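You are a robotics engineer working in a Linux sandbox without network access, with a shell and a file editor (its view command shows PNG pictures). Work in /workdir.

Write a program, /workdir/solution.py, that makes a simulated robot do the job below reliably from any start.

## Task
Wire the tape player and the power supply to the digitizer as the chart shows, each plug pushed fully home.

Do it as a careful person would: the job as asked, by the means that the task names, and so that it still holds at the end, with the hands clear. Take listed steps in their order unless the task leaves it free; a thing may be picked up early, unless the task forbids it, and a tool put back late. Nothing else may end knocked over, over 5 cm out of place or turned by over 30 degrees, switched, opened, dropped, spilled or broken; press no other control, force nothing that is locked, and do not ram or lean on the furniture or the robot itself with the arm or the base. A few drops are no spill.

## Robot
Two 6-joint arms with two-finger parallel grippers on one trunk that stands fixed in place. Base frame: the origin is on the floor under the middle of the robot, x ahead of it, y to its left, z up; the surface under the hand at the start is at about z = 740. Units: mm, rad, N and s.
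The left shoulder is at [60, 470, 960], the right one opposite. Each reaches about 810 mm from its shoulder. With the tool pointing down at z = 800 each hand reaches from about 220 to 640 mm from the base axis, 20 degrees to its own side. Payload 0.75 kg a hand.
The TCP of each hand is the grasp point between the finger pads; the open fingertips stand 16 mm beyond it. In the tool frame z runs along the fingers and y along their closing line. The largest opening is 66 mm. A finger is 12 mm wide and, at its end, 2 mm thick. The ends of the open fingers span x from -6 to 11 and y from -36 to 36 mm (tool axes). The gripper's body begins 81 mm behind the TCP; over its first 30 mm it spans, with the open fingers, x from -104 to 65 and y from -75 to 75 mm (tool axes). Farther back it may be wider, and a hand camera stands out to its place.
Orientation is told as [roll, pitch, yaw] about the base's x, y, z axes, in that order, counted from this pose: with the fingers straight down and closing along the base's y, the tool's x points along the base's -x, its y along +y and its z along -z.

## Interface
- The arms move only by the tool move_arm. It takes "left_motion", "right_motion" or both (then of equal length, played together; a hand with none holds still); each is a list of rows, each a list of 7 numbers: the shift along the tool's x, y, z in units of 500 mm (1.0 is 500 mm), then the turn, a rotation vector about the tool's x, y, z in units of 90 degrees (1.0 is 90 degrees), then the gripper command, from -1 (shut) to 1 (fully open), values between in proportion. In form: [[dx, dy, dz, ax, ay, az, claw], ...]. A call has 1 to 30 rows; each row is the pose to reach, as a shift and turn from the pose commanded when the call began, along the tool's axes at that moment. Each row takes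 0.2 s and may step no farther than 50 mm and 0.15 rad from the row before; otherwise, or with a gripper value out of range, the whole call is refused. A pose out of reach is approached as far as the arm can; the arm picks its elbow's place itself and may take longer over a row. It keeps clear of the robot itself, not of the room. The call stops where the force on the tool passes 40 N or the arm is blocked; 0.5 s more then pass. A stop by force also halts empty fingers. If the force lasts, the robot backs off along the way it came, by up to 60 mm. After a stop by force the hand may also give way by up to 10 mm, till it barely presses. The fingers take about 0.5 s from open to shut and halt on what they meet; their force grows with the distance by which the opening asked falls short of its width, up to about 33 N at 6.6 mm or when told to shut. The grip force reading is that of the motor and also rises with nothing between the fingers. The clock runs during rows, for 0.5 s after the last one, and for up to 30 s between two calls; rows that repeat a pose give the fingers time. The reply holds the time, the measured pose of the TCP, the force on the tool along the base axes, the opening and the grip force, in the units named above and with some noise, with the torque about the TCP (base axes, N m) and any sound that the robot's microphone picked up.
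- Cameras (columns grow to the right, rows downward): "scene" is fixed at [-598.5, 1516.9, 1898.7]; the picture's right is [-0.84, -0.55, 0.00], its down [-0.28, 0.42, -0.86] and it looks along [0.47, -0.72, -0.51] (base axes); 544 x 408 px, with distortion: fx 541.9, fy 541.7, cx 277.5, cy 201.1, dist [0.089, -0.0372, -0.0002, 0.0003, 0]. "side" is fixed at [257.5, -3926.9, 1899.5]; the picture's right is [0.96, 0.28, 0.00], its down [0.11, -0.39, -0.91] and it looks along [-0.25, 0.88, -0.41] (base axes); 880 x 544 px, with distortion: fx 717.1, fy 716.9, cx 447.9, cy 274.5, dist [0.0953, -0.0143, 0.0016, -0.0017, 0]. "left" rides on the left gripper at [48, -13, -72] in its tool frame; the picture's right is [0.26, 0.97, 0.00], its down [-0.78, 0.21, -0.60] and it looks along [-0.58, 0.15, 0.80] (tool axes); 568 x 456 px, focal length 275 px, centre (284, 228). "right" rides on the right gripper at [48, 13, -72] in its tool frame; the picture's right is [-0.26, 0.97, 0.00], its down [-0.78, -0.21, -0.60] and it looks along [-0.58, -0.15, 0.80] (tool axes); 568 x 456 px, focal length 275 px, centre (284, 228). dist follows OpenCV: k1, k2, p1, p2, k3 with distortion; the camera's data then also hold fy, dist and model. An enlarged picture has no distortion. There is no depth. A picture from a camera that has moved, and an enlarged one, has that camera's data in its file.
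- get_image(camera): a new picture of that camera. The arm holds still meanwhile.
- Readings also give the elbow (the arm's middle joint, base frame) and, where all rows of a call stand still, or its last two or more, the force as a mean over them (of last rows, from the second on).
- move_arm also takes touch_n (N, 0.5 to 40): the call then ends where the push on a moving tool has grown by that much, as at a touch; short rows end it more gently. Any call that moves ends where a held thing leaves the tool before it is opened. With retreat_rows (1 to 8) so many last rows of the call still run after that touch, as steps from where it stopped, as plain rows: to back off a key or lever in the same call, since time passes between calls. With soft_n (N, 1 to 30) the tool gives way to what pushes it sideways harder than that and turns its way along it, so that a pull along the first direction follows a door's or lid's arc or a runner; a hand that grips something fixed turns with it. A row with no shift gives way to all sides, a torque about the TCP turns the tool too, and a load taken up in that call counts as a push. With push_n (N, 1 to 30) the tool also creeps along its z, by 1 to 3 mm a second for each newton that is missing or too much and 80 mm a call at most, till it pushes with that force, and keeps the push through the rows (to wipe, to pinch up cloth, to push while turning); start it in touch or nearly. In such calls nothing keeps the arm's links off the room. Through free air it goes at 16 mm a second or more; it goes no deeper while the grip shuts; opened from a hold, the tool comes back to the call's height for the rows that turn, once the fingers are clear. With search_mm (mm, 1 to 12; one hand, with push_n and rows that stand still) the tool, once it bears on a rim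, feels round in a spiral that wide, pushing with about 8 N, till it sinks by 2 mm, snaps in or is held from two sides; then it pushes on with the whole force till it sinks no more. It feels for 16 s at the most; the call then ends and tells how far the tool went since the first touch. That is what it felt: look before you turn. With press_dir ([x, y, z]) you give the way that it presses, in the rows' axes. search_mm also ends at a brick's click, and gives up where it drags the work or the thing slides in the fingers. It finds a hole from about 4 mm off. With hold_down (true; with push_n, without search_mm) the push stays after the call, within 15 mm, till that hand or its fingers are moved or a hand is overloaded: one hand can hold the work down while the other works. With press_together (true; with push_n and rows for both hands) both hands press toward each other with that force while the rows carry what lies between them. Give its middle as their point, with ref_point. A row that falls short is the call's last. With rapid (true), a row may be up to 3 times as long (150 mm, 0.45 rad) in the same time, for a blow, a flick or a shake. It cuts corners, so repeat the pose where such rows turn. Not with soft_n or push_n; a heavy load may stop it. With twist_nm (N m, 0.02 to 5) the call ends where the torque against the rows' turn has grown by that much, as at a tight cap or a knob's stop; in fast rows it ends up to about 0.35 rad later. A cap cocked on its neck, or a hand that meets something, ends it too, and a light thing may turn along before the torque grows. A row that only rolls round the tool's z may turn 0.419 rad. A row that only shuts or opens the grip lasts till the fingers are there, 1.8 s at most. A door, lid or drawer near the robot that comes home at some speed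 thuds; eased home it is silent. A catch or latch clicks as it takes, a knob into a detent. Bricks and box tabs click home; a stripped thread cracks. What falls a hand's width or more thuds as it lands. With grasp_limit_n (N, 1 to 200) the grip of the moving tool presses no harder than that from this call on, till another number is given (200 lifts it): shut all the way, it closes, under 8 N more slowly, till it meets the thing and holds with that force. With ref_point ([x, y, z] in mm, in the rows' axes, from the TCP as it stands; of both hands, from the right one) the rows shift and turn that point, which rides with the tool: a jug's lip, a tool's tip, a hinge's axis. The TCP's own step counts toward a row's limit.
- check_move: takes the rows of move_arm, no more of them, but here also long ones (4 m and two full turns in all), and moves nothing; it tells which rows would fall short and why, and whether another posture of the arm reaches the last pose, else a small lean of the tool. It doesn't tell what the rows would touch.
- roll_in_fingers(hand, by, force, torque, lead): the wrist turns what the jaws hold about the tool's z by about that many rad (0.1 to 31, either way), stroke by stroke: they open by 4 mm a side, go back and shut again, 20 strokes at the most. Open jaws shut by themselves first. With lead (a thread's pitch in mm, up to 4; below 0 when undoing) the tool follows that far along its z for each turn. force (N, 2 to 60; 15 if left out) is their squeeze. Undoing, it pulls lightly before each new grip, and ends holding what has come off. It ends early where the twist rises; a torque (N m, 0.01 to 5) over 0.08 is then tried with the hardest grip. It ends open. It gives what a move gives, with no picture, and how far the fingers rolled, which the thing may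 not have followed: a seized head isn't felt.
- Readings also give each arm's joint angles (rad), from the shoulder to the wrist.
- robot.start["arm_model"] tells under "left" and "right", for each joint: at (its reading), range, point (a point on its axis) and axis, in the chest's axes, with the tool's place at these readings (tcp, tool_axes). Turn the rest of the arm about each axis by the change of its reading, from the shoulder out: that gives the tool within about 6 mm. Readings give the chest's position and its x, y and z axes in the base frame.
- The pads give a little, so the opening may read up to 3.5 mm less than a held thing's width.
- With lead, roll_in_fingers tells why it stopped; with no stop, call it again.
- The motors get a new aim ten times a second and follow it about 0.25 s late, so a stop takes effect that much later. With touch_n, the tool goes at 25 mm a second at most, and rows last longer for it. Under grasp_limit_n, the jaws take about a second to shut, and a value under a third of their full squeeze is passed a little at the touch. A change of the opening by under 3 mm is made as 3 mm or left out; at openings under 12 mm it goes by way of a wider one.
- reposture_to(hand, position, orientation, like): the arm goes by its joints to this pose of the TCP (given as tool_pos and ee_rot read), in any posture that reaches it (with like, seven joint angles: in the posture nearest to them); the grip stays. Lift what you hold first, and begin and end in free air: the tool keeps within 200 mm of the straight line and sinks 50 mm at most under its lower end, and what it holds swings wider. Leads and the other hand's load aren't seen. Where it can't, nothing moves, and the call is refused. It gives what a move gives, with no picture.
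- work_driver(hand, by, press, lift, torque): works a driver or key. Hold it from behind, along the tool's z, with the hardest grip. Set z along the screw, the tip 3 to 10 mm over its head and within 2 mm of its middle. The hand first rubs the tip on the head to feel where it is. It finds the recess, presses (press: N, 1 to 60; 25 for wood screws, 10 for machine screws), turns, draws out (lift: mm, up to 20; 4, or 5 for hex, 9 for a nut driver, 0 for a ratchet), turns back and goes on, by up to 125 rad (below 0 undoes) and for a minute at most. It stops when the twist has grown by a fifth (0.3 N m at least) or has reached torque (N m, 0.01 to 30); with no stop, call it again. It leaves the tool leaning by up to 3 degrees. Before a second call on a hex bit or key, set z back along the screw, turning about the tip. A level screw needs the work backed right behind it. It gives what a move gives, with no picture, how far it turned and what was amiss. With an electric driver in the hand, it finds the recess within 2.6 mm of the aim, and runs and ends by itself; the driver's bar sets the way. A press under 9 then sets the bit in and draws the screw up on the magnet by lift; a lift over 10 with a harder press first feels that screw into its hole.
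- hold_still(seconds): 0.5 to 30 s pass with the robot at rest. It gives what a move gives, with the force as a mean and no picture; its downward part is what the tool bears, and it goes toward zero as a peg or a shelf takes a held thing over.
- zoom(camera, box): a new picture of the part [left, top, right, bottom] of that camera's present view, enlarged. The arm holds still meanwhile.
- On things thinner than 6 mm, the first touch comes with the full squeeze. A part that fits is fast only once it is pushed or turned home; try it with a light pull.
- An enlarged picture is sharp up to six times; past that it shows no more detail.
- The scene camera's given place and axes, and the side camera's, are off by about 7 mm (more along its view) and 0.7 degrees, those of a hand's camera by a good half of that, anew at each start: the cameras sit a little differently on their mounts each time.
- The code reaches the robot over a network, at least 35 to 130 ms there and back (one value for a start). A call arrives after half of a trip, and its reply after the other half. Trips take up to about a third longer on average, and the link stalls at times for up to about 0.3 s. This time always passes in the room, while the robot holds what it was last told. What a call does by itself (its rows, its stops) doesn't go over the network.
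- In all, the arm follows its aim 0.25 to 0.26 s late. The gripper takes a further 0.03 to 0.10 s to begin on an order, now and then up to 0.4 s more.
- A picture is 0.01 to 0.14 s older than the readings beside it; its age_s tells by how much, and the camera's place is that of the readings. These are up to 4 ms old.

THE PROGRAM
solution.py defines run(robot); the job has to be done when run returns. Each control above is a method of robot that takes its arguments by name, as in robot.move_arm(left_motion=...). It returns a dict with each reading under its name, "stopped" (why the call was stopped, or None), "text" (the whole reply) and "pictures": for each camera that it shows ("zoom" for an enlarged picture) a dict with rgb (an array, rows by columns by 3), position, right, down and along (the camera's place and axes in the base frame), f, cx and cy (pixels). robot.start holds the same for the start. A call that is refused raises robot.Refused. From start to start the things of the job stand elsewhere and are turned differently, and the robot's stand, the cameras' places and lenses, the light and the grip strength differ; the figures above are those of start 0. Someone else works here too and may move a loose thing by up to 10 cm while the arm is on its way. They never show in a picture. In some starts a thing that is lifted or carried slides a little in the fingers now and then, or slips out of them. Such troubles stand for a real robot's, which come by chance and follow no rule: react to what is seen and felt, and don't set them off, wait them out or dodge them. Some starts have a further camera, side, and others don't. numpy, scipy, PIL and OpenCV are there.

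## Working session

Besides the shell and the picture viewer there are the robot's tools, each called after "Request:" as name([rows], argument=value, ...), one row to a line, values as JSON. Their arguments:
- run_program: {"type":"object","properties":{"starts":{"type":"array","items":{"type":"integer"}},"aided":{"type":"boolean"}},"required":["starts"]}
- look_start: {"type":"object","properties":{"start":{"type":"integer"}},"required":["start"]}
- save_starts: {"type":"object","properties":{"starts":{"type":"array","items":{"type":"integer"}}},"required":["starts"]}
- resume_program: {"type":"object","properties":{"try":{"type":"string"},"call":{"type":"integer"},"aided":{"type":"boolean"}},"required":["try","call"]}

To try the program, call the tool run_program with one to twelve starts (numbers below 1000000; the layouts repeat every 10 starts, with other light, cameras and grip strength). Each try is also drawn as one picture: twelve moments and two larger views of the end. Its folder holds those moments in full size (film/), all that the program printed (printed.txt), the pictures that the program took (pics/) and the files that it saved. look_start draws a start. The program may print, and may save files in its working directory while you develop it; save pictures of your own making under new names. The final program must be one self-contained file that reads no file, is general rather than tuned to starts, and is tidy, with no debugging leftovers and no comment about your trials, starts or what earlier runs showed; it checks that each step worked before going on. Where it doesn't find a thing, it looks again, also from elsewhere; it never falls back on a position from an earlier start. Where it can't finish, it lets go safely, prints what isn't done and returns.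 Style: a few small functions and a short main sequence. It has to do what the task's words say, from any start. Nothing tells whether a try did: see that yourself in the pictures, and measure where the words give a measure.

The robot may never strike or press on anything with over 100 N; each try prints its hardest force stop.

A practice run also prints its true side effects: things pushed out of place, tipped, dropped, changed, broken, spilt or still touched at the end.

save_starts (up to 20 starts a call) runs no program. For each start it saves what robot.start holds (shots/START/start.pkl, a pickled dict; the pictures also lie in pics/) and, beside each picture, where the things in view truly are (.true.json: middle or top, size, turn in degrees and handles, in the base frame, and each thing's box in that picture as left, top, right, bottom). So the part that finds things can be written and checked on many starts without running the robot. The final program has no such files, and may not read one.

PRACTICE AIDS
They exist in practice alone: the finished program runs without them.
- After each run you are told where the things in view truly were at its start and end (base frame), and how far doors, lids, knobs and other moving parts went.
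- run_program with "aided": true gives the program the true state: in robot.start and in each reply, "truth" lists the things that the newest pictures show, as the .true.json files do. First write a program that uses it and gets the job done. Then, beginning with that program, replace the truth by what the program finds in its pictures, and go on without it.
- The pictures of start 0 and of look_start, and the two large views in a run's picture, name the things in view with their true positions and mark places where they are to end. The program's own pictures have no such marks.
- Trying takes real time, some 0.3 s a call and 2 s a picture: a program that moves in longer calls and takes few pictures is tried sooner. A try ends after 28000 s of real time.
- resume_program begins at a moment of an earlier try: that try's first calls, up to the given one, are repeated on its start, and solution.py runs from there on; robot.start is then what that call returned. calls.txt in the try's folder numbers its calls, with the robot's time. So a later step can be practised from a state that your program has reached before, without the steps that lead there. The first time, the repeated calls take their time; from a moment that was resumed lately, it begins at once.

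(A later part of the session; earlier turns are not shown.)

```bash
cd /workdir && cat src/i_act.py src/z_main.py
```

```text
# ---------------------------------------------------------------- handling the plugs

PAD = np.array([3.5, 0, 10])


def grasp(cell, arm, q, opening):
    """Bring the fingers down to a posture and shut them; gives the width that they hold."""
    target = arm.tool_at(q)
    upward = unit(np.cross(np.cross(target[:3, 1], UP), target[:3, 1]))
    arm.opening = opening
    cell.travel(cell.use(arm), cell.above(arm, q, target[2, 3] - cell.table + 50))
    arm.glide(pose(15 * upward) @ target)
    arm.settle(pose(15 * upward) @ target, PAD, np.array([1.5, 1.5, 3]), 3)
    miss = arm.settle(target, PAD, np.array([1.5, 1.5, .7]), 4)
    note("descended", miss, carry(arm.tool(), PAD) - carry(target, PAD), quiet=miss < 1.5)
    if miss > 5:
        raise Trouble("the fingers did not get down")
    return arm.grip(0)


def let_go(arm):
    """Take the load off the arm, open the fingers and draw them back."""
    arm.glide(arm.tool())
    arm.grip(max(arm.opening, RELEASE_OPENING))
    arm.glide(moved(arm.tool(), (0, 0, -35, 0, 0, 0)))


def measure(view, plug, held, play):
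    """The frame of the held plug in the tool's, from a view; None if it isn't seen there."""
    fit = plug.fit_in(view, view.tool() @ held, play, view.finger_free([np.sign(view.arm.mount[1, 3])], .2))
    note("held", view.width, fit.count, fit.quality, twist(inv(view.tool() @ held) @ fit.pose()) / spread(1, 1), fit=fit, quiet=fit.quality > .6)
    return view.arm.mount @ fit.relative if 9.5 < view.width < 13.3 and fit.quality > .4 else None


def look_in_hand(arm, plug, held):
    view = arm.look_at(carry(arm.tool() @ held, MIDDLE), 2.5)
    held = measure(view, plug, held, spread((2, .7, 1.5), (.5, 4, 1.5)))
    if held is None:
        raise Trouble(f"the {plug.colour} plug is not held well")
    return held


def pick(cell, arm, plug, pitch):
    """Grip a lying plug after a close look at it, and lift it a little. Gives its frame in the tool's."""
    cell.tried_grips.append(plug.middle())
    look_closely(cell, arm, plug.frame)
    fresh = [new for new in cell.loose(plug.colour) if np.linalg.norm(new.middle() - plug.middle()) < 20]
    way = fresh and fresh[0] is not plug and fresh[0].covered <= plug.covered and way_to_pick(cell, arm, fresh[0], pitch)
    if not way:
        raise Trouble(f"the {plug.colour} plug does not lie as it did")
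    forget(cell, cell.loose(plug.colour))
    note("pick", way.opening, way.roll / DEG, quiet=way.opening < 25 and not way.roll)
    width = grasp(cell, arm, way.q, way.opening)
    if not 9.5 < width < 13.3:
        raise Trouble(f"the fingers shut to {width} mm on the {plug.colour} plug")
    arm.glide(pose(30 * UP - 20 * (arm.tool() @ way.held)[:3, 0]) @ arm.tool())
    return look_in_hand(arm, plug, way.held)


def lay_down(cell, arm, colour, held, due):
    """Lay the held plug down, if possible where an arm can take it straight to its jack."""
    ways = list(itertools.islice(ways_to_lay(cell, arm, colour, held), 150))
    if not ways:
        raise Trouble(f"there is no place for the {colour} plug")
    place, yaw, q = next((way for way in ways if suits(cell, colour, *way[:2], due)), ways[0])
    note("laying down", place, yaw / DEG)
    cell.travel(arm, cell.above(arm, q, 50))
    arm.glide(arm.tool_at(q))
    let_go(arm)
    wonder_about(cell, place, 90)


def best_pull(cell, end, frames):
    pull = cheapest(itertools.islice(ways_to_pull(cell, end, frames), 10))
    if not pull:
        raise Trouble(f"the {end.colour} lead can't be drawn clear")
    return pull[1:]


def pull_clear(cell, end):
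    """Draw a lead's end, which can't be gripped well where it is, into the open."""
    cell.tried_pulls.append(end.middle())
    look_over(cell, end.middle())
    arm, _, _, frame = best_pull(cell, end, cell.cables[end.colour])
    look_closely(cell, arm, frame @ pose(-MIDDLE))
    fresh = [other for other in cell.cables[end.colour] if np.linalg.norm((other - frame)[:3, 3]) < 40]
    arm, grip, shift, frame = best_pull(cell, end, fresh)
    note("PULL", end.colour, end.middle(), arm.side, frame[:3, 3], grip.opening, shift)
    cell.tried_pulls.append(frame[:3, 3])
    width = grasp(cell, arm, grip.q, grip.opening)
    note("pinch", width)
    if width < 1:
        raise Trouble(f"the fingers missed the {end.colour} lead")
    forget(cell, cell.loose(end.colour))
    wonder_about(cell, np.linspace(end.middle(), frame[:3, 3] + shift, 5), 70)
    for step in (15 * UP, shift, -10 * UP):
        arm.glide(pose(step) @ arm.tool())
    note("pulled", arm.read("grip_width"))
    let_go(arm)


# ---------------------------------------------------------------- plugging in

AIMS = [(0, 0), (0, 1.2), (0, -1.2), (1.2, 0), (-1.2, 0)]
ENTERED, CATCH, HOME_GAP = 2., 5., 2.
MOST_PUSH, MOST_SHOVE = 24., 42.


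class Insertion:
    """A held plug on its way into a jack. Its depth is that of the pin's tip behind the box's front."""

    def __init__(self, arm, plug, held, box, roll):
        self.arm, self.plug, self.held, self.box, self.roll = arm, plug, held, box, roll
        self.jack, self.point = box.jack(plug.colour), np.array([plug.pin, 0, 0])

    def tip(self):
        """The depth, and how far the tip is to the left of the hole and over it."""
        return carry(inv(self.jack) @ self.arm.tool() @ self.held, self.point)

    def tool_for(self, depth, aim=(0, 0)):
        return rolled(self.jack @ pose((depth - self.plug.pin, *aim)), self.roll) @ inv(self.held)

    def look(self, inside=False):
        """Find the plug and the jack anew in one close view; False if either is unclear.

        With the pin inside, the box is also sought where the plug may have pushed it to.
        """
        arm, plug = self.arm, self.plug
        view = arm.look_at((arm.tool() @ self.held)[:3, 3], 1.9)
        held = measure(view, plug, self.held, spread((.7, .3, .5), (.2, 1, .5)))
        if held is None:
            return False
        view.hide([carry(view.tool() @ held, plug.hull())] + self.box.plug_bodies())
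        pushed = [level(carry(view.tool() @ held, np.array([gap, 0, 0])), heading(self.jack[:3, 0])) for gap in (3.5, 0)]
        fits = [self.box.fit_jack(view, plug.colour, guess, spread((2, 1.5, .7), (.2, .2, 1.2)))
                for guess in [self.jack] + pushed * inside]
        fit = max(fits, key=lambda fit: fit.count * fit.quality)
        note("tip", carry(inv(fit.pose()) @ view.tool() @ held, self.point), fit.count, fit.quality, (twist(inv(self.jack) @ fit.pose()) / spread(1, 1))[[0, 1, 2, 5]], fit=fit)
        if fit.quality < .5:
            return False
        self.box.shoved += inside * (inv(self.jack) @ fit.pose())[0, 3]
        self.held, self.jack = held, fit.pose()
        self.box.place_by_jack(plug.colour, self.jack)
        return True

    def press(self, depth, push, down=0., aim=(0, 0)):
        axes = self.jack[:3, :3]
        return self.arm.press(self.tool_for(depth, aim), axes @ (1, 0, -down / 30), axes @ (push, 0, -down))

    def line_up(self, aim):
        """Bring the tip to just before the hole."""
        for _ in range(6):
            if self.look():
                depth, *offset = self.tip()
                if -5.5 < depth < -1.3 and np.linalg.norm(np.subtract(offset, aim)) < 1.2:
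                    return True
                self.arm.settle(self.tool_for(-3.3, aim), carry(self.held, self.point), .7, 5)
        return False

    def enter(self):
        """Set the pin into the hole; where it meets the rim, try a little beside."""
        for aim in AIMS:
            if not self.line_up(aim):
                return False
            self.press(5, 2, aim=aim)
            if self.look() and self.tip()[0] > ENTERED and np.linalg.norm(self.tip()[1:]) < 2:
                return True
            self.arm.glide(self.tool_for(-6, aim), stride=4)
        return False

    def go_home(self):
        """Push in short steps, harder where the plug stalls, till it is heard to snap home.

        Leaning on the plug meanwhile holds a light box on the table; if that slides, it leans more.
        """
        pin, push, down, heard = self.plug.pin, 4., 7. * (self.box.width < 300), len(self.arm.heard)
        while push < MOST_PUSH and down < 12 and self.box.shoved < MOST_SHOVE:
            before = self.tip()[0]
            if before < pin - CATCH - .3:
                moved_on = self.press(min(before + 3.5, pin - CATCH + .5), push)
            else:
                push = max(push, 8)
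                moved_on = self.press(before + 1, push, down * min(1, push / 12))
            depth, *offset = self.tip()
            note("push", push, down, depth, offset)
            if "snap" in self.arm.heard[heard:]:
                return True
            if not moved_on or np.linalg.norm(offset) > 4:
                break
            if depth > pin - 1:
                if not self.look(inside=True) or self.tip()[0] > pin - 1:
                    break
                down += 2
            elif depth < before + 2:
                push += 2
        return self.look(inside=True) and self.tip()[0] > pin - 1 and np.linalg.norm(self.tip()[1:]) < 2


def approach(cell, arm, plug, held, box):
    """Carry the held plug to over its jack and find both anew. Gives the way to insert it."""
    last = None
    for _ in range(5):
        way, jack = way_to_insert(cell, arm, box, plug.colour, held), box.jack(plug.colour)
        if not way:
            raise Trouble(f"the {plug.colour} plug can't go into the {box.name} as it is held")
        if last is not None and np.linalg.norm((jack - last)[:3, 3]) < 15:
            return way
        last, over = jack, arm.solve(pose(-50 * jack[:3, 0]) @ arm.tool_at(way.q), way.q)
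        cell.travel(arm, cell.above(arm, way.q if over is None else over, TRAVEL_HEIGHT))
        held = look_in_hand(arm, plug, held)
        if not box.find_in(arm.look_at(jack[:3, 3], 1.2).hide([carry(arm.tool() @ held, plug.hull())])):
            break
    raise Lost(box)


def insert(cell, arm, plug, held, box):
    """Push the held plug home in its jack and let go of it. If it won't go, it is drawn out again."""
    way = approach(cell, arm, plug, held, box)
    note("roll", way.roll / DEG)
    insertion, back = Insertion(arm, plug, way.held, box, way.roll), -box.frame[:3, 0]
    arm.glide(pose(25 * UP + 12 * back) @ insertion.tool_for(-12), stride=25)
    arm.glide(insertion.tool_for(-12))
    if not (insertion.enter() and insertion.go_home()):
        arm.glide(pose((insertion.tip()[0] + 15) * back) @ arm.tool(), stride=5)
        raise Trouble(f"the {plug.colour} plug did not go into the {box.name}")
    box.filled.add(plug.colour)
    let_go(arm)


def wire(cell, due, plug, arm, pitch, box):
    """Take a plug to a box, or with no box to where it can be taken there."""
    note("JOB", plug.colour, plug.middle(), arm.side, pitch / DEG, box and box.name)
    held = pick(cell, arm, plug, pitch)
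    if box is None:
        return lay_down(cell, arm, plug.colour, held, due)
    try:
        insert(cell, arm, plug, held, box)
    except Trouble as trouble:
        note("trouble in hand", trouble)
        wonder_about(cell, arm.tool()[:3, 3], 150)
        if not arm.opening and arm.read("grip_width") > 1:
            lay_down(cell, arm, plug.colour, hold(pitch, spare=3), due)
        raise


def push_again(cell, box, colour, gap):
    """Grip a plug that stands out of its jack and push it home."""
    box.filled.remove(colour)
    ways = ways_to_insert(cell, box, colour)
    box.filled.add(colour)
    if not ways:
        raise OutOfReach(f"the {colour} plug in the {box.name} is out of reach")
    (arm, _), way = min(ways.items(), key=lambda item: item[1].cost + item[0][1])
    plug = Plug(colour, rolled(box.jack(colour), way.roll) @ pose((-gap, 0, 0)))
    grasp(cell, arm, arm.posture(plug.frame @ inv(way.held), way.q), PICK_OPENING)
    insertion = Insertion(arm, plug, look_in_hand(arm, plug, way.held), box, way.roll)
    if insertion.look():
        insertion.go_home()
    let_go(arm)


def is_home(cell, box, colour):
    """Look at a seated plug; one that stands out is pushed again, one that has popped out is sought anew."""
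    gap = gap_at(cell, box, colour)
    if gap is None and any("pop" in arm.heard for arm in cell.arms):
        box.filled.remove(colour)
        wonder_about(cell, box.jack(colour)[:3, 3], 200)
        return False
    if gap is not None and gap > HOME_GAP:
        push_again(cell, box, colour, gap)
        return False
    return True


# ---------------------------------------------------------------- the job

MOST_STEPS, MOST_TROUBLES = 45, 16


def seek_end(cell, colour):
    """Look everywhere for a missing plug; if it stays hidden, draw it out by its cable."""
    wonder_about_all(cell)
    survey(cell)
    known = [plug.middle() for plug in cell.loose(colour)]
    known += [box.jack(colour)[:3, 3] for box in cell.boxes if colour in box.filled]
    points = np.array([frame[:3, 3] for frame in cell.cables[colour]]).reshape(-1, 3)
    if len(known) < 2 and len(points):
        start = known[0] if known else points.mean(axis=0)
        spans = np.linalg.norm(points - start, axis=1)
        likely = (nearness(points, points, 30).sum(axis=1) > 2.2) & (spans < SHORTEST_CABLE + 120)
        last = points[np.argmax(spans * likely - 150 * nearness(points, cell.tried_pulls, 60).sum(axis=1))]
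        pull_clear(cell, Plug(colour, level(last, heading(last - start)) @ pose((64, 0, 0))))


def next_step(cell):
    """Do the easiest thing that gets a loose plug nearer to home."""
    survey(cell)
    due, steps = jacks_due(cell), []
    fronts = [carry(box.jack(colour), np.array([-80, 0, 0])) for box, colour in cell.open_jacks()]
    for colour in sorted({colour for _, colour in due}):
        options = {plug: list(jobs(cell, plug, due)) for plug in cell.loose(colour)}
        for plug, own in options.items():
            grips, pulls = (nearness(plug.middle(), tried, 15).sum() for tried in (cell.tried_grips, cell.tried_pulls))
            extra = 5 * grips + 12 * plug.covered + 8 * (not all(options.values()))
            extra -= 2 * nearness(plug.middle(), fronts, 110).max()
            steps += [(cost + extra, wire, (due, plug, *job)) for cost, *job in own]
            steps.append((PULL + 4 * pulls + 8 * bool(own) * (not plug.covered), pull_clear, (plug,)))
        if len(options) < len(cell.open_boxes(colour)):
            steps.append((HAND_OVER + 8, seek_end, (colour,)))
    cost, step, arguments = cheapest(steps)
    note("STEP", step.__name__, cost)
    step(cell, *arguments)


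def recover(cell, trouble):
    """Open the hands, and find a box that has gone astray."""
    for arm in cell.arms:
        if arm.opening < OPENING:
            with contextlib.suppress(Trouble):
                let_go(arm)
    if isinstance(trouble, Lost):
        with contextlib.suppress(Trouble):
            locate(cell, trouble.args[0])


def wire_all(cell):
    """Work till every plug is seen to be home."""
    troubles = 0
    for _ in range(MOST_STEPS):
        try:
            if cell.open_jacks():
                next_step(cell)
            elif all(is_home(cell, box, colour) for box in cell.boxes for colour in box.jacks):
                return
        except Trouble as trouble:
            note("TROUBLE", trouble)
            troubles += 1
            recover(cell, trouble)
            if troubles >= MOST_TROUBLES:
                break
    raise Trouble("too many steps went wrong")


def run(robot):
    cell = Cell(robot)
    try:
        for arm in cell.arms:
            cell.park(arm)
        spot_boxes(cell)
        calibrate_arms(cell)
        cell.supply.frame = cell.digitizer.frame @ pose((0, -240, 0))
        locate(cell, cell.supply)
        wonder_about_all(cell)
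        wire_all(cell)
        print("All plugs are home.")
    except Trouble as trouble:
        empty = ", ".join(f"{colour} on the {box.name}" for box, colour in cell.open_jacks())
        print(f"Not done: {trouble}. Empty jacks: {empty or 'none, but a plug may stand out'}.")
    for arm in cell.arms:
        with contextlib.suppress(Trouble):
            cell.park(arm)
```

```bash
cd /workdir && cat src/b_vision.py src/c_boxes.py
```

```text
# ---------------------------------------------------------------- pictures

# Sections of a finger in the tool frame: z, least and most x, least and most y outward from its pad.
FINGER = [(15, -2, 8.3, .5, 2), (-30, -18, 15, 4.7, 25), (-42, -23, 21, 5.7, 36), (-62, -30, 24, 7, 40)]
FINGER_PIECES = np.array([[(x, y, z) for z, *sides in pair for x in sides[:2] for y in sides[2:]]
                          for pair in zip(FINGER, FINGER[1:])])


class View:
    """A picture of a hand camera with the joint readings at which it was taken."""

    def __init__(self, arm, picture):
        self.arm, self.rgb, self.f = arm, picture["rgb"], picture["f"]
        self.centre = np.array([picture["cx"], picture["cy"]]) - .5
        self.size = np.array(self.rgb.shape[1::-1])
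        self.width = float(arm.read("grip_width"))
        self.q = arm.joint_readings()
        q = arm.solve(arm.stand @ camera_reading(picture) @ inv(arm.given_mount), self.q)
        if q is not None and np.abs(q - self.q).max() > .004:
            self.q = q
        lab = cv2.cvtColor(self.rgb.astype(np.float32) / 255, cv2.COLOR_RGB2Lab)
        self.lab = cv2.GaussianBlur(lab, (0, 0), .8)
        self.clear = self.finger_free((-1, 1), 1.5)

    def tool(self):
        return self.arm.tool_at(self.q + self.arm.offset)

    def camera(self):
        return self.tool() @ self.arm.mount

    def pixels(self, points):
        """Pixels of points that are given in the camera's frame."""
        return np.clip(self.centre + self.f * points[..., :2] / np.maximum(points[..., 2:], 1.), -2e4, 2e4)

    def project(self, points):
        return self.pixels(carry(inv(self.camera()), points))

    def on_level(self, pixels, z):
        """Where the rays through these pixels meet the height z."""
        camera = self.camera()
        rays = np.insert((pixels - self.centre) / self.f, 2, 1, axis=-1) @ camera[:3, :3].T
        return camera[:3, 3] + rays * (camera[2, 3] - z) / np.maximum(-rays[..., 2:], 1e-3)

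    def cover(self, solids):
        """Mask of what these convex solids hide."""
        mask = np.zeros(self.rgb.shape[:2], np.uint8)
        for points in solids:
            cv2.fillConvexPoly(mask, cv2.convexHull(self.project(points).astype(np.int32)), 1)
        return mask

    def finger_free(self, sides, margin):
        """Mask of what shows past the fingers on these sides, with a margin in mm."""
        fingers = [carry(self.tool(), (piece + (0, self.width / 2, 0)) * (1, side, 1))
                   for piece in FINGER_PIECES for side in sides]
        distance = cv2.distanceTransform(1 - self.cover(fingers), cv2.DIST_L2, 3)
        return (distance > margin * self.f / 90).astype(np.uint8)

    def hide(self, solids):
        """Leave out what lies behind these solids."""
        self.clear = self.clear * (1 - cv2.dilate(self.cover(solids), np.ones((5, 5))))
        return self


def sample(image, pixels, how=cv2.INTER_LINEAR):
    """Values of an image at these pixels; zero outside of it."""
    grid = pixels.reshape(len(pixels), -1, 2).astype(np.float32)
    return cv2.remap(image, grid, None, how).reshape(pixels.shape[:-1] + image.shape[2:])


def find_edges(view, pixels, normals, reach):
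    """For each pixel, how far along its normal the best edge lies, and how steep that is."""
    steps = np.arange(-np.ceil(reach) - 1, np.ceil(reach) + 1.1, .5)
    beside = np.array([-1.2, 0, 1.2])[:, None] * (normals[:, None, ::-1] * (1, -1))
    grid = (pixels[:, None] + steps[:, None] * normals[:, None])[:, :, None] + beside[:, None]
    profile = sample(view.lab, np.clip(grid, 0, view.size - 1)).mean(axis=2)
    slope = np.linalg.norm(profile[:, 2:] - profile[:, :-2], axis=2)
    peak = (slope[:, 1:-1] >= slope[:, :-2]) & (slope[:, 1:-1] >= slope[:, 2:])
    k = np.argmax(np.sqrt(slope[:, 1:-1]) * peak * np.exp(-(steps[2:-2] / reach) ** 2), axis=1)
    left, top, right = (slope[np.arange(len(k)), k + i] for i in range(3))
    fine = np.clip(.25 * (right - left) / np.maximum(2 * top - left - right, 1e-6), -.25, .25)
    return steps[k + 2] + fine, top * peak.any(axis=1)


class Fit:
    """The pose of a thing in a view, from the edges of its outline.

    outline(eye) gives the edge points that show from there, with their directions and how
    true each is (mm). The pose stays near the guess by the standard deviations in play.
    """

    def __init__(self, view, outline, guess, play, reach, clear=None):
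        clear = view.clear if clear is None else clear
        first = inv(view.camera()) @ guess
        self.view, self.relative = view, first
        self.info, self.count, self.quality = np.zeros((6, 6)), 0, 0.
        blur = max(1., view.f / 500)
        for width in np.geomspace(max(reach, 2 * blur), 2 * blur, 7).tolist() + [2 * blur] * 2:
            points, tangents, slack = outline(inv(self.relative)[:3, 3])
            seen = carry(self.relative, points)
            keep = (seen[:, 2] > 30) & (np.abs(view.pixels(seen) - view.size / 2) < view.size / 2 - 4).all(axis=1)
            if keep.sum() > 5:
                keep &= sample(clear, view.pixels(seen), cv2.INTER_NEAREST) > 0
            if keep.sum() <= 5:
                self.info, self.count, self.quality = np.zeros((6, 6)), 0, 0.
                return
            points, tangents, slack, seen = points[keep], tangents[keep], slack[keep], seen[keep]
            pixels, scale = view.pixels(seen), view.f / seen[:, 2]
            along = unit(view.pixels(carry(self.relative, points + .1 * tangents)) - pixels)
            normals = along[:, ::-1] * (1, -1)
            offset, steep = find_edges(view, pixels, normals, width)
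            push = np.c_[normals, -(normals * seen[:, :2]).sum(axis=1) / seen[:, 2]] * scale[:, None]
            push = push @ self.relative[:3, :3]
            J = np.hstack([push, np.cross(points, push)])
            noise = np.hypot(.4 * blur, slack * scale)
            step, tolerance = np.zeros(6), np.maximum(noise, width / 4)
            pull = twist(inv(self.relative) @ first) / play ** 2
            for _ in range(4):
                miss = (offset - J @ step) / tolerance
                weight = np.clip(steep - 1, 0, 3) / 3 / (1 + miss ** 2) ** 2 / noise ** 2
                self.info = J.T @ (J * weight[:, None])
                step = np.linalg.solve(self.info + np.diag(play ** -2.), J.T @ (weight * offset) + pull)
            self.relative = moved(self.relative, step)
            self.good = (np.abs(offset - J @ step) < 1.6 * noise) & (steep > 1.5)
            self.points, self.count, self.quality = points, int(self.good.sum()), self.good.mean()

    def pose(self):
        return self.view.camera() @ self.relative

    def whitener(self, floor):
        """W such that W @ twist is the error in standard deviations, with at least this floor."""
        info = self.info - self.info @ np.linalg.solve(self.info + np.diag(floor ** -2.), self.info)
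        values, vectors = np.linalg.eigh(info * np.outer(floor, floor))
        return np.sqrt(np.maximum(values, 0))[:, None] * vectors.T / floor


def tints(rgb):
    """How red, yellow and blue each pixel is, whatever its brightness."""
    r, g, b = np.moveaxis(rgb.astype(np.float32), -1, 0)
    total = r + g + b + 30
    return {"red": (r - np.maximum(g, b)) / total, "yellow": (np.minimum(r, g) - b) / total,
            "blue": (b - r) / total}


# ---------------------------------------------------------------- the boxes

TABLE, JACK_HEIGHT, JACK_RADIUS, PLUG_RADIUS, FEET = 740., 45., 9.2, 6.5, 4.6


def segment(a, b, normals, slack, spacing=6.):
    """Rows of point, direction, the normals of the faces on both sides, and slack."""
    a, b = np.array(a, float), np.array(b, float)
    n = max(2, int(np.linalg.norm(b - a) / spacing))
    return [np.r_[a + (b - a) * (i + .5) / n, unit(b - a), normals[0], normals[1], slack] for i in range(n)]


def block(xs, ys, zs, spacing=np.inf):
    """Points that fill a cuboid, or only its corners."""
    spans = (np.unique(np.linspace(a, b, int((b - a) / spacing) + 2)) for a, b in (xs, ys, zs))
    return np.array(list(itertools.product(*spans)))


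class Box:
    """A device. Its frame lies on the table under the middle of its front, x pointing into it."""

    def __init__(self, name, size, jacks, panel=None):
        self.name, self.jacks, self.frame, self.filled, self.shoved = name, jacks, None, set(), 0.
        self.width, self.depth, self.height = size
        front, top, left = (-1, 0, 0), (0, 0, 1), (0, 1, 0)
        x0, x1, y, z = .9, self.depth - .9, self.width / 2 - .7, self.height - .9
        rows = segment((x0, -y, z), (x0, y, z), (front, top), .7, 4)
        rows += segment((x1, -y, z), (x1, y, z), (top, top), .7)
        rows += segment((x0, -y, FEET), (x0, y, FEET), (front, front), 1., 6)
        for s in (-1, 1):
            side = np.multiply(left, s)
            rows += segment((x0, s * y, z), (x1, s * y, z), (side, top), .7)
            rows += segment((x0, s * y, FEET), (x0, s * y, z), (side, front), .7, 4)
        if panel:
            normal, corners = panel
            for a, b in zip(corners, np.roll(corners, 1, axis=0)):
                rows += segment(a + .08 * (b - a), b - .08 * (b - a), (normal, normal), .2, 5)
        for y, a in itertools.product(jacks.values(), np.arange(32) * np.pi / 16):
            rim = (-.15, y + JACK_RADIUS * np.cos(a), JACK_HEIGHT + JACK_RADIUS * np.sin(a))
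            rows.append(np.r_[rim, 0, -np.sin(a), np.cos(a), front, front, .12])
        self.edges = np.array(rows)
        self.paint = (("red", block((0, 0), np.add((-4, 4), jacks["red"]), (41, 49))) if "red" in jacks
                      else ("blue", block((10, 130), (-45, 45), (self.height,) * 2, 50)))

    def outline(self, eye):
        rays = unit(eye - self.edges[:, :3])
        facing = np.maximum((rays * self.edges[:, 6:9]).sum(axis=1), (rays * self.edges[:, 9:12]).sum(axis=1))
        edges = self.edges[facing > .15]
        return edges[:, :3], edges[:, 3:6], edges[:, 12]

    def jack(self, colour):
        return self.frame @ pose((0, self.jacks[colour], JACK_HEIGHT))

    def fit_jack(self, view, colour, guess, play):
        """The fit of the whole box, told as the pose of one jack."""
        origin = np.array([0, self.jacks[colour], JACK_HEIGHT])

        def outline(eye):
            points, tangents, slack = self.outline(eye + origin)
            return points - origin, tangents, slack
        return Fit(view, outline, guess, play, view.f / 45)

    def place_by_jack(self, colour, jack):
        self.frame = upright(jack @ pose((0, -self.jacks[colour], -JACK_HEIGHT)), self.frame[2, 3])

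    def body(self, margin=0.):
        half = self.width / 2 + margin
        return carry(self.frame, block((-margin, self.depth + margin), (-half, half), (0, self.height + margin)))

    def plug_bodies(self):
        return [carry(self.jack(colour), block((-42, 0), (-7, 7), (-8, 7))) for colour in self.filled]

    def distance(self, points):
        """How far these points are outside the box and the plugs in it."""
        local, half = carry(inv(self.frame), points), np.array([self.depth, self.width, self.height]) / 2
        beyond = np.abs(local - half * (1, 0, 1)) - half
        gaps = [np.linalg.norm(np.maximum(beyond, 0), axis=-1) + np.minimum(beyond.max(axis=-1), 0)]
        for colour in self.filled:
            y = self.jacks[colour]
            nearest = np.clip(local, (-40, y, JACK_HEIGHT), (0, y, JACK_HEIGHT))
            gaps.append(np.linalg.norm(local - nearest, axis=-1) - PLUG_RADIUS)
        return np.min(gaps, axis=0)

    def painted(self, view, frame, shifts=np.zeros((1, 3))):
        """How much of the box's own colour shows where it should, for each shift of a frame."""
        paint = np.float32(tints(view.rgb)[self.paint[0]] > .1) - .4 * view.clear
        return sample(paint, view.project(carry(frame, self.paint[1])[:, None] + shifts)).mean(axis=0)

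    def likely_frames(self, view):
        """The frames that suit a view best, up to 12 cm and 40 degrees from the present one."""
        dx, dy = (cv2.Sobel(view.lab, cv2.CV_32F, *order) / 4 for order in ((1, 0), (0, 1)))
        steep = np.array([np.linalg.norm(dx * np.cos(a) + dy * np.sin(a), axis=2) for a in np.arange(8) * np.pi / 8])
        sharp, grow = np.float32((steep > 3) & (steep > .95 * steep.max(axis=0))), np.ones((int(view.f / 40) | 1,) * 2)
        edges = [(cv2.dilate(image, grow) - .4) * view.clear for image in sharp]
        shifts, found = block((-120, 120), (-120, 120), (0, 0), 6), []
        for turn in np.arange(-39, 40, 3) * DEG:
            frame = self.frame @ pose(turn=UP * turn)
            points, tangents, _ = (rows[::3] for rows in self.outline(carry(inv(frame), view.camera()[:3, 3])))
            along = view.project(carry(frame, points + tangents)) - view.project(carry(frame, points))
            bins = np.round(heading(along.T) * 8 / np.pi + 4).astype(int) % 8
            pixels = view.project(carry(frame, points)[:, None] + shifts)
            scores = 15 * self.painted(view, frame, shifts)
            scores += sum(sample(edges[k], pixels[bins == k]).sum(axis=0) for k in set(bins))
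            found.append((scores.max(), pose(shifts[scores.argmax()]) @ frame))
        return [frame for _, frame in sorted(found, key=lambda item: -item[0])[:6]]

    def find_in(self, view):
        """Set the frame by a view, also if the box has been moved. False if it isn't seen."""
        fits = [Fit(view, self.outline, frame, spread((6, 6, 1), (.3, .3, 3)), view.f / 40)
                for frame in [self.frame] + self.likely_frames(view)]
        fit = max(fits, key=lambda fit: fit.count * fit.quality ** 2)
        note("find", self.name, fit.count, fit.quality, self.painted(view, fit.pose())[0], twist(inv(self.frame) @ fit.pose()) / spread(1, 1), fit=fit)
        stayed = np.linalg.norm((fit.pose() - self.frame)[:3, 3]) < 4
        if fit.count < (40 if stayed else 70) or fit.quality < .6 or self.painted(view, fit.pose())[0] < -.15:
            return False
        self.frame = upright(fit.pose(), self.frame[2, 3])
        return True


def make_boxes():
    label = np.array([(0, y, z) for y, z in ((50, 25), (151, 25), (151, 65), (50, 65))])
    display = np.array([(x, y, 75) for x, y in ((73.4, -48), (126.5, -48), (126.5, 48), (73.4, 48))])
    return (Box("tape player", (360, 250, 90), {"red": -30, "white": -75, "yellow": -120}, ((-1, 0, 0), label)),
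            Box("digitizer", (240, 140, 75), {"yellow": 75, "white": 30, "red": -15, "black": -80}, (UP, display)),
            Box("power supply", (110, 140, 75), {"black": 0}))


def find_discs(view, colour, z):
    """Places of the round patches of this colour that have the size of a jack."""
    mask = (cv2.GaussianBlur(tints(view.rgb)[colour], (0, 0), .7) > .17).astype(np.uint8)
    for contour in cv2.findContours(mask, cv2.RETR_EXTERNAL, cv2.CHAIN_APPROX_NONE)[0]:
        if len(contour) < 14:
            continue
        centre, axes, _ = cv2.fitEllipse(contour)
        place = view.on_level(np.array(centre), z)
        expected = 2 * JACK_RADIUS * view.f / carry(inv(view.camera()), place)[2]
        if .55 < max(axes) / expected < 1.6 and cv2.contourArea(contour) > .7 * axes[0] * axes[1]:
            yield place


def spot_by_jacks(view, boxes, table):
    """Fits of the boxes whose red and yellow jacks show in a view; needs no calibration."""
    fits, eye = {}, view.camera()[:3, 3]
    reds, yellows = (list(find_discs(view, colour, table + JACK_HEIGHT)) for colour in ("red", "yellow"))
    for red, yellow, box in itertools.product(reds, yellows, boxes):
        span = box.jacks["red"] - box.jacks["yellow"]
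        scale = abs(span) / np.linalg.norm(red - yellow)
        middle, yaw = eye + scale * ((red + yellow) / 2 - eye), heading((red - yellow) / span) - np.pi / 2
        if not .8 < scale < 1.25 or np.cos(yaw - heading(middle - eye)) < .3:
            continue
        to_frame = pose((0, -box.jacks["white"], -JACK_HEIGHT))
        for swing in np.array([0, -4, 4, -8, 8]) * DEG:
            axis = unit(np.cross(middle - eye, red - yellow))
            guess = pose(middle, axis * swing) @ level((0, 0, 0), yaw) @ to_frame
            fit = Fit(view, box.outline, guess, spread(15, 5), view.f / 35)
            if fit.quality > .55 and fit.count > max(70, fits[box].count if box in fits else 0):
                fits[box] = fit
    return fits


def calibrate(arms, sightings, table):
    """Adjust the arms' calibration, the boxes' frames and the table's height to all sightings."""
    boxes, pivot = list({box: 0 for box, _ in sightings}), pose((400, 0, TABLE))
    play = np.r_[np.tile(ARM_PLAY, 2), 10, .5 * DEG, .5 * DEG, np.tile([300, 300, 3], len(boxes))]
    whiteners = [fit.whitener(spread(.4, .1)) for _, fit in sightings]
    for tolerance in (1e3, 100, 30, 10, 5, 4, 4, 4, 4):
        state = [np.r_[arm.offset, twist(inv(arm.given_mount) @ arm.mount)] for arm in arms]
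        state = np.r_[np.ravel(state), table - TABLE, twist(arms[0].stand)[3:5], np.zeros(3 * len(boxes))]
        H, g, misses = np.diag(play ** -2), -state / play ** 2, []
        for (box, fit), W in zip(sightings, whiteners):
            arm, J = fit.view.arm, np.zeros((6, len(play)))
            a, b = 12 * arms.index(arm), 27 + 3 * boxes.index(box)
            J[:, a:a + 6] = adjoint(inv(arm.mount @ fit.relative)) @ arm.chain(fit.view.q + arm.offset)[2]
            J[:, a + 6:a + 12] = adjoint(inv(fit.relative))
            J[:, 25:27] = adjoint(inv(fit.pose()) @ pivot)[:, 3:5]
            J[2, 24] = J[0, b] = J[1, b + 1] = J[5, b + 2] = -1
            error, J = W @ twist(inv(fit.pose()) @ box.frame), W @ J
            weight = 1 / (1 + error @ error / tolerance ** 2)
            H, g = H + weight * J.T @ J, g + weight * J.T @ error
            misses.append(np.linalg.norm(error))
        step = np.linalg.solve(H, g)
        table += step[24]
        for arm, part in zip(arms, step[:24].reshape(2, 12)):
            arm.offset, arm.mount = arm.offset + part[:6], moved(arm.mount, part[6:])
            arm.stand = pivot @ pose(turn=(*step[25:27], 0)) @ inv(pivot) @ arm.stand
        for box, (x, y, yaw) in zip(boxes, step[27:].reshape(-1, 3)):
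            box.frame = box.frame @ level((x, y, table - box.frame[2, 3]), yaw)
    return table, np.array(misses)


def upright(T, z):
    return level((T[0, 3], T[1, 3], z), heading(T[:3, 0]))
```

```bash
cd /workdir && cat src/d_plugs.py src/f_cell.py
```

```text
# ---------------------------------------------------------------- the plugs

PLUG_BODY = [(0, 6.47), (-27.5, 6.47), (-28.2, 5.7), (-28.2, 4.15), (-38.2, 2.92), (-38.2, 2), (-46, 2)]
PHONO_PIN, BARREL_PIN = [(14.2, 0), (14.2, .6), (12.2, 1.6), (0, 1.6)], [(9.5, 0), (9.5, 1.2), (8, 2.55), (0, 2.55)]
MIDDLE = np.array([-14., 0, 0])


class Plug:
    """A plug. Its frame lies in the middle of its body's front, with x along the pin."""

    def __init__(self, colour, frame, pin_shows=True):
        self.colour, self.frame, self.crowded, self.covered = colour, frame, False, False
        pin = (BARREL_PIN if colour == "black" else PHONO_PIN) if pin_shows else [(0, 0)]
        self.profile = np.array(pin + PLUG_BODY, float)
        self.pin = self.profile[0, 0]

    def middle(self):
        return carry(self.frame, MIDDLE)

    def outline(self, eye):
        """The silhouette: lines along the cones of the profile, and arcs of its rims."""
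        rows, turns = [], np.linspace(0, 2 * np.pi, 36, endpoint=False)
        outward = np.c_[0 * turns, np.cos(turns), np.sin(turns)]
        sides = unit(np.diff(self.profile[:-2], axis=0))[:, ::-1] * (1, -1)
        for (x, r), (x1, r1), normal in zip(self.profile, self.profile[1:], sides):
            cosine = (r * normal[1] + (x - eye[0]) * normal[0]) / max(normal[1] * np.hypot(*eye[1:]), 1e-6)
            for sign in (-1, 1) if abs(cosine) < 1 and x - x1 > 1.5 else ():
                turn = heading(eye[1:]) + sign * np.arccos(cosine)
                a, b = ((u, v * np.cos(turn), v * np.sin(turn)) for u, v in ((x, r), (x1, r1)))
                rows += [np.r_[row[:6], .25 if x > 0 else .1] for row in segment(a, b, (UP, UP), 0, 1.2)]
        for (x, r), before, after in zip(self.profile[1:], sides, sides[1:]):
            points = r * outward + (x, 0, 0)
            facing = [((eye - points) * (n[1] * outward + (n[0], 0, 0))).sum(axis=1) > 0 for n in (before, after)]
            rim = np.c_[points, np.cross((1, 0, 0), outward), np.full(len(turns), .25 if x > 0 else .1)]
            if before[0] * after[1] > before[1] * after[0]:
                rows += list(rim[facing[0] != facing[1]][::1 if r > 3.3 else 3])
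        rows = np.array(rows)
        ray = rows[:, None, :3] + unit(eye - rows[:, :3])[:, None] * np.arange(1, 30, 1.5)[:, None]
        radius = np.interp(-ray[..., 0], -self.profile[:, 0], self.profile[:, 1], 0, 0)
        rows = rows[(np.hypot(ray[..., 1], ray[..., 2]) > radius - .15).all(axis=1)]
        return rows[:, :3], rows[:, 3:6], rows[:, 6]

    def fit_in(self, view, guess, play, clear=None):
        """The best fit from near a guess; it is tried farther afield only if it is poor."""
        reach, best = 2 * view.f / np.linalg.norm(guess[:3, 3] - view.camera()[:3, 3]), None
        for shift in ((0, 0, 0), (-1, 0, 0), (1, 0, 0), (0, -1, 0), (0, 1, 0), (-2, 0, 0), (2, 0, 0)):
            fit = Fit(view, self.outline, guess @ pose(shift * play[:3]), play, reach, clear)
            best = fit if best is None or fit.count > best.count else best
            if best.quality > .85:
                break
        return best

    def hull(self):
        turns = np.arange(12) * np.pi / 6
        return np.array([(x, r * np.cos(a), r * np.sin(a)) for x, r in self.profile for a in turns])


def patch(xs, ys):
    return np.array([(x, y, 0) for x in xs for y in ys], float)


def ramp(values, low, high):
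    return np.clip((values - low) / (high - low), 0, 1)


# Patches round a plug's middle, and how much its colour there counts for or against a plug.
PLUG_PATTERN = [(patch(range(-11, 13, 3), (-4.5, 4.5)), .7), (patch(range(-36, -15, 2), (0,)), .3),
                (patch(range(-12, 13, 5), (-11, 11)), -.5), (patch(range(-30, -18, 3), (-7, 7)), -.3),
                (patch(range(19, 27, 2), (-5.5, 5.5)), -.3), (patch((32, 36), range(-6, 7, 3)), -.6)]
CABLE_PATTERN = [(patch(range(-12, 13, 3), (0,)), 1), (patch(range(-10, 11, 4), (-6, 6)), -1)]
BESIDE_PLUG = patch(range(-13, 8, 2), (-14, -12, -10, 10, 12, 14))
ON_PLUG = patch(range(-14, 13, 2), (-2, 0, 2))
BESIDE_CABLE = patch(range(-12, 13, 3), (-15, -12, -9, -7, 7, 9, 12, 15))
PLANK_FRONT, PLANK_BOTTOM, PLANK_TOP = 183., 770., 837.


def lead_colours(rgb, valid):
    """How much each pixel of a picture of the table has each lead's colour, from 0 to 1."""
    r, g, b = np.moveaxis(np.log(rgb + np.float32(4)), -1, 0)
    shades, known = np.dstack([g - 3.5, g - r, g - b]), valid[::4, ::4]
    small = np.clip(shades[::4, ::4] * (60, 150, 150) + 128.5, 0, 255).astype(np.uint8)
    small[~known] = np.median(small[known], axis=0) if known.any() else 0
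    table = (cv2.resize(np.float32(cv2.medianBlur(small, 15)), rgb.shape[1::-1]) - 128) / np.float32((60, 150, 150))
    light, cyan, yellow = np.moveaxis(shades - table, -1, 0)
    grey = ramp(cyan - yellow, .04, .13)
    colours = {"black": np.maximum(grey * ramp(-light, 0, .25), ramp(np.minimum(cyan, yellow) - light, .8, 1.2)),
               "yellow": ramp(yellow, .15, .5) * ramp(cyan, -.4, -.2),
               "white": grey * ramp(light, -.25, -.05),
               "red": ramp(-cyan, .2, .5)}
    return {colour: amount * valid for colour, amount in colours.items()}


class Plan:
    """A view of the table redrawn as seen from above, one pixel a mm, sorted by the leads' colours."""

    def __init__(self, view, table, boxes):
        self.view, self.height = view, table + PLUG_RADIUS
        eye = view.camera()[:3, 3]
        above = eye[2] - self.height
        corners = view.on_level(view.size * np.array([(0, 0), (0, 1), (1, 0), (1, 1)]), self.height)[:, :2]
        self.origin, end = np.clip([corners.min(axis=0), corners.max(axis=0)], eye[:2] - 450, eye[:2] + 450)
        x, y = np.meshgrid(*map(np.arange, self.origin, end + 8))
        self.points = np.dstack([x, y, 0 * x + self.height])
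        pixels = view.project(self.points)
        hidden = view.cover([solid for box in boxes for solid in [box.body(1)] + box.plug_bodies()])
        self.valid = sample(view.clear * (1 - hidden), pixels, cv2.INTER_NEAREST) > 0
        self.valid &= np.linalg.norm(self.points - eye, axis=2) < 1.8 * above
        for z in (PLANK_BOTTOM, PLANK_TOP):
            self.valid &= x + (eye[0] - x) * (z - self.height) / above > PLANK_FRONT
        self.rgb = sample(cv2.GaussianBlur(view.rgb, (0, 0), .3 + view.f / above / 3), pixels)
        self.colours = lead_colours(self.rgb, self.valid)
        self.clutter = np.max(list(self.colours.values()), axis=0)

    def at(self, image, points):
        """The mean of an image over each of these sets of points."""
        pixels = points.reshape(-1, points.shape[-2], 3)[..., :2] - self.origin
        return sample(np.asarray(image, np.float32), pixels).mean(axis=1)

    def sees(self, places, margin):
        return self.at(self.valid, places[:, None] + patch(*[(-margin, 0, margin)] * 2)) > .99

    def match(self, colour, pattern, places, yaws):
        """How well a pattern fits at each of these headings and places, up to 1."""
        scores = 0
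        for points, weight in pattern:
            image = np.where(self.valid, self.colours[colour], weight < 0) - np.float32(weight < 0)
            means = [self.at(image, places[:, None] + carry(level((0, 0, 0), yaw), points)) for yaw in yaws]
            scores = scores + weight * (np.array(means) + (weight < 0))
        return scores

    def guesses(self, colour):
        """Frames where the patches of this colour have the shape of a plug, and how well."""
        thick = cv2.blur(self.colours[colour], (9, 9)) > .6
        count, labels = cv2.connectedComponents(thick.astype(np.uint8))
        yaws = np.arange(0, 360, 6) * DEG
        for places in (self.points[labels == i] for i in range(1, count)):
            scores = self.match(colour, PLUG_PATTERN, places, yaws) if 25 < len(places) < 2500 else np.zeros(1)
            if scores.max() > .55:
                k = scores.max(axis=1).argmax()
                yield level(places[scores[k] > scores.max() - .03].mean(axis=0), yaws[k]) @ pose(-MIDDLE), scores.max()

    def plugs(self, colour, known=()):
        """The plugs of this colour that lie in view; the known ones are also sought by their edges alone."""
        found = []
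        for frame, score in [*self.guesses(colour), *((plug.frame, .6) for plug in known)]:
            plug = Plug(colour, frame)
            if any(np.linalg.norm(plug.middle() - other.middle()) < 14 for other in found):
                continue
            fit = plug.fit_in(self.view, frame, spread((3, 2, 2), (1, 4, 6)))
            if fit.count > 35 and fit.quality > max(.55, 1.35 - score):
                middle = carry(fit.pose(), MIDDLE)
                if middle[2] < self.height + 3:
                    middle = self.view.on_level(self.view.project(middle), self.height)
                around = level(middle, heading(fit.pose()[:3, 0]))
                plug.frame = around @ pose(-MIDDLE)
                plug.crowded = self.at(self.clutter > .7, carry(around, BESIDE_PLUG))[0] > .04
                plug.covered = plug.crowded and self.at(self.colours[colour] < .4, carry(around, ON_PLUG))[0] > .08
                found.append(plug)
        return found

    def is_free(self, frame, beside):
        return self.at(self.clutter > .7, carry(frame, beside))[0] < .03

    def cables(self, colour, plugs):
        """Frames on this colour's cable and on its plugs, x along them, where they lie free enough to be pinched."""
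        places, yaws, found = self.points[self.colours[colour] > .7][::2], np.arange(0, 180, 6) * DEG, []
        if 0 < len(places) < 20000:
            scores = self.match(colour, CABLE_PATTERN, places, yaws)
            for j in np.argsort(-scores.max(axis=0))[:(scores.max(axis=0) > .8).sum()]:
                if all(np.linalg.norm(places[j] - other[:3, 3]) > 12 for other in found):
                    found.append(level(places[j], yaws[scores[:, j].argmax()]))
        found = [frame for frame in found if self.is_free(frame, BESIDE_CABLE)]
        for frame in found:
            frame[:2, 3] = self.view.on_level(self.view.project(frame[:3, 3]), self.height - PLUG_RADIUS + 2)[:2]
        on_plugs = [plug.frame @ pose((x, 0, 0)) for plug in plugs for x in (-7, -16, -25, -34)]
        return found + [frame for frame in on_plugs if self.is_free(frame, BESIDE_PLUG + (2.5, 0, 0))]


# ---------------------------------------------------------------- the work place

# Points of the gripper in the tool frame: its rail, the two housings and the wrist; then a finger.
GRIPPER = np.vstack([block((-18, 20), (-75, 75), (-93, -70), 20), block((-104, -55), (-24, 24), (-133, -102), 20),
                     block((38, 65), (-26, 26), (-90, -66), 20), block((-33, 33), (-33, 33), (-200, -93), 40)])
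FINGER_RIBS = np.array([[(-2, 2, 16), (8.3, 2, 16), (3, 2, 16)], [(-18, 9, -30), (15, 9, -30), (0, 25, -30)],
                        [(-23, 16, -45), (21, 16, -45), (0, 32, -45)], [(-23, 26, -70), (21, 26, -70), (0, 32, -70)]])
FINGER_POINTS = np.vstack([np.linspace(a, b, n).reshape(-1, 3) for a, b, n in zip(FINGER_RIBS, FINGER_RIBS[1:], (12, 4, 4))])
LOWER_VIEW = unit(np.array([0., -.4, 1.]))
LOWER_HALVES = [(0, 0, 310, 248), (258, 0, 568, 248)]
TUCKED = (-.35, 1.9, 0, 1.3)
TRAVEL_HEIGHT = 140.


class Cell:
    """The robot and what it knows of the things before it."""

    def __init__(self, robot):
        self.robot, self.table = robot, TABLE
        self.arms = [Arm(robot, "left"), Arm(robot, "right")]
        self.boxes = self.player, self.digitizer, self.supply = make_boxes()
        self.plugs, self.cables, self.tried_grips, self.tried_pulls = [], {}, [], []
        self.rng = np.random.default_rng(0)
        self.places = block((200, 900), (-660, 660), (TABLE, TABLE), 20)
        self.interest, self.clutter = np.zeros(len(self.places)), np.zeros(len(self.places))

    def loose(self, colour):
        return [plug for plug in self.plugs if plug.colour == colour]

    def open_boxes(self, colour):
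        return [box for box in self.boxes if colour in box.jacks and colour not in box.filled]

    def open_jacks(self):
        return [(box, colour) for box in self.boxes for colour in box.jacks if colour not in box.filled]

    def gaps(self, points):
        """How far these points are from the boxes, the chart behind them and the robot's plank."""
        gaps = [np.hypot(*np.maximum(points[:, [0, 2]] - (PLANK_FRONT, PLANK_TOP), 0).T)]
        gaps += [box.distance(points) for box in self.boxes if box.frame is not None]
        if self.digitizer.frame is not None:
            x, y, z = carry(inv(self.digitizer.frame), points).T
            gaps.append(np.max([165 + .25 * z - x, z - 300, y - 220], axis=0))
        return np.min(gaps, axis=0)

    def room(self, arm, q, opening=OPENING):
        """The least gap between the arm and anything that it must not touch."""
        T, joints, _ = arm.chain(q)
        fingers = carry(T, np.vstack([(FINGER_POINTS + (0, opening / 2, 0)) * (1, side, 1) for side in (-1, 1)]))
        body = carry(T, GRIPPER)
        links = np.vstack([np.linspace(joints[1], joints[2], 6)[2:], np.linspace(joints[2], joints[4], 7)[1:]])
        return min(self.gaps(np.vstack([fingers, body])).min(), self.gaps(links).min() - 45,
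                   body[:, 2].min() - self.table - 4, links[:, 2].min() - self.table - 45)

    def strain(self, arm, q, opening=OPENING, gap=2.):
        """How awkward a posture is: 0 when it is easy, infinite when it is out of the question."""
        if q is None:
            return np.inf
        inside = min(np.minimum(a - arm.limits[:, 0], arm.limits[:, 1] - a).min() for a in (q, q - arm.offset))
        margins = np.array([q[2] - .5, q[4] - .35, inside - .02, self.room(arm, q, opening) - gap])
        return np.inf if margins.min() < 0 else 2 * (np.maximum(1 - margins / (.6, .5, .15, 12), 0) ** 2).sum()

    def above(self, arm, q, height):
        """The posture with the tool raised to this height over the table, drawn in if need be."""
        T = arm.tool_at(q)
        rise, inward = max(0, self.table + height - T[2, 3]), unit((arm.shoulder - T[:3, 3]) * (1, 1, 0))
        for share in (0, .2, .4, .8):
            up = arm.solve(pose(rise * (UP + share * inward)) @ T, q)
            if up is not None and up[2] > min(q[2], .7) - .05:
                return up
        return q

    def travel(self, arm, q):
        """Go to these joint angles over the things on the table, drawing the arm in if need be."""
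        a, b = (self.above(arm, end, TRAVEL_HEIGHT) for end in (arm.joints(), q))
        rooms = [self.room(arm, between) for between in np.linspace(a, b, 10)]
        way = [a, b, q]
        if min(rooms) < min(15, rooms[0] - 2, rooms[-1] - 2):
            way[1:1] = [np.r_[end[0], TUCKED, end[5]] if arm.opening else self.above(arm, end, 210) for end in (a, b)]
        arm.follow(way, stride=40 if arm.opening else 30)
        if not arm.reply["stopped"] and np.abs(arm.joints() - q).max() > .06:
            note("RESYNC", (arm.joints() - q) * 1000)
            arm.reposture(q)
        if arm.reply["stopped"] or np.abs(arm.joints() - q).max() > .12:
            raise Trouble(f"the {arm.side} arm did not get through: {arm.reply['stopped']}")

    def park(self, arm):
        rest = arm.solve(hand((270, 470 * np.sign(arm.shoulder[1]), 1080), 0))
        arm.opening = OPENING
        if np.abs(arm.joints() - rest).max() > .1:
            self.travel(arm, rest)
            arm.reposture(rest)

    def use(self, arm):
        self.park(self.arms[arm is self.arms[0]])
        return arm

    def face(self, point, distance, yaw, pitch, arms=None):
        """Bring a hand's camera to look at a point, as nearly in this way as is easy; gives the arm."""
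        options = []
        for arm, turn, lean in itertools.product(arms or self.arms, (0, -25, 25, -55, 55, -90, 90), (0, 15, 30)):
            T = aimed(arm, point, distance, yaw + turn * DEG, pitch + lean * DEG)
            q = arm.solve(raised(T, max(0, self.table + 115 - T[2, 3])))
            cost = self.strain(arm, q, gap=15) + abs(turn) / 30 + lean / 15
            if cost < np.inf:
                options.append((cost + np.linalg.norm(arm.tool()[:3, 3] - point) / 600, arm, q))
        if not options:
            raise OutOfReach("no arm can look there")
        _, arm, q = min(options, key=lambda option: option[0])
        arm.opening = OPENING
        self.travel(self.use(arm), q)
        return arm


def aimed(arm, point, distance, yaw, pitch, roll=0.):
    """The tool pose from which the camera has a point in the part of its view below the fingers."""
    T = hand((0, 0, 0), yaw, pitch, roll)
    return pose(point - carry(T @ arm.mount, distance * LOWER_VIEW)) @ T


# ---------------------------------------------------------------- finding the boxes

def spot_boxes(cell):
    """First, rough frames of the tape player and the digitizer."""
    wanted = [cell.player, cell.digitizer]
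    for side, pitch, yaw in itertools.product((1, -1), (28, 12), (-20, -50, 10, 40)):
        arm = cell.use(cell.arms[side < 0])
        cell.travel(arm, arm.solve(hand((290, 70 * side, 1030), yaw * DEG, pitch * DEG)))
        for part in LOWER_HALVES + [(142, 60, 426, 288)]:
            for box, fit in spot_by_jacks(arm.look(part), wanted, cell.table).items():
                box.frame = upright(fit.pose(), cell.table)
        if all(box.frame is not None for box in wanted):
            return
    raise Trouble("the tape player and the digitizer were not both found")


def calibration_poses(cell, arm, count):
    """Poses that look at the jacks in such different postures that they tell most about the arm."""
    rng, options = cell.rng, []
    for box in [cell.player, cell.digitizer] * 150:
        middle = box.jack("white")[:3, 3]
        yaw = heading(box.frame[:3, 0]) + rng.uniform(-70, 70) * DEG
        T = aimed(arm, middle, rng.uniform(200, 330), yaw, rng.uniform(0, 55) * DEG, rng.uniform(-35, 35) * DEG)
        faces = -unit(carry(inv(box.jack("white")), (T @ arm.mount)[:3, 3]))[0] > .55
        q = arm.solve(T) if faces and T[2, 3] > cell.table + 140 else None
        if cell.strain(arm, q, gap=35) < 2.5:
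            to_jack = inv(box.jack("white")) @ T
            J = np.hstack([adjoint(to_jack) @ arm.chain(q)[2], adjoint(to_jack @ arm.mount), np.eye(6)[:, [0, 1, 5]]])
            options.append((q, J / spread(.6, .2)[:, None]))
    info, chosen = np.diag(np.r_[ARM_PLAY, 20, 20, .1] ** -2), []
    while options and len(chosen) < count:
        q, J = options.pop(np.argmax([np.linalg.slogdet(info + J.T @ J)[1] for _, J in options]))
        info += J.T @ J
        chosen.append(q)
    return sorted(chosen, key=lambda q: q[5])


def calibrate_arms(cell):
    """Learn each arm's joint offsets and camera mount from its views of the two larger boxes."""
    wanted, views = [cell.player, cell.digitizer], []
    for arm in cell.arms:
        cell.use(arm)
        for q in calibration_poses(cell, arm, 8):
            cell.travel(arm, q)
            views += [arm.look(), arm.look((142, 0, 426, 228))]
    sightings = [item for view in views for item in spot_by_jacks(view, wanted, cell.table).items()]
    cell.table, misses = calibrate(cell.arms, sightings, cell.table)
    fits = [(box, Fit(view, box.outline, box.frame, spread(3, 1), 4)) for view in views for box in wanted]
    sightings = [(box, fit) for box, fit in fits if fit.count > 50 and fit.quality > .6]
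    cell.table, misses = calibrate(cell.arms, sightings, cell.table)
    note("calibration", len(sightings), np.median(misses), misses.max(), cell.table)


def locate(cell, box):
    """Find a box at or near its last frame, from one side after another."""
    last = box.frame
    for aside, turn in ((0, 0), (-90, 20), (90, -20), (-180, -15), (180, 15)):
        box.frame = last @ pose((0, aside, 0))
        point, yaw = carry(box.frame, np.array([0, 0, JACK_HEIGHT])), heading(last[:3, 0]) + turn * DEG
        if box.find_in(cell.face(point, 280, yaw, 25 * DEG).look_at(point, 1.3)):
            return
    box.frame = last
    raise Trouble(f"the {box.name} was not found")
```

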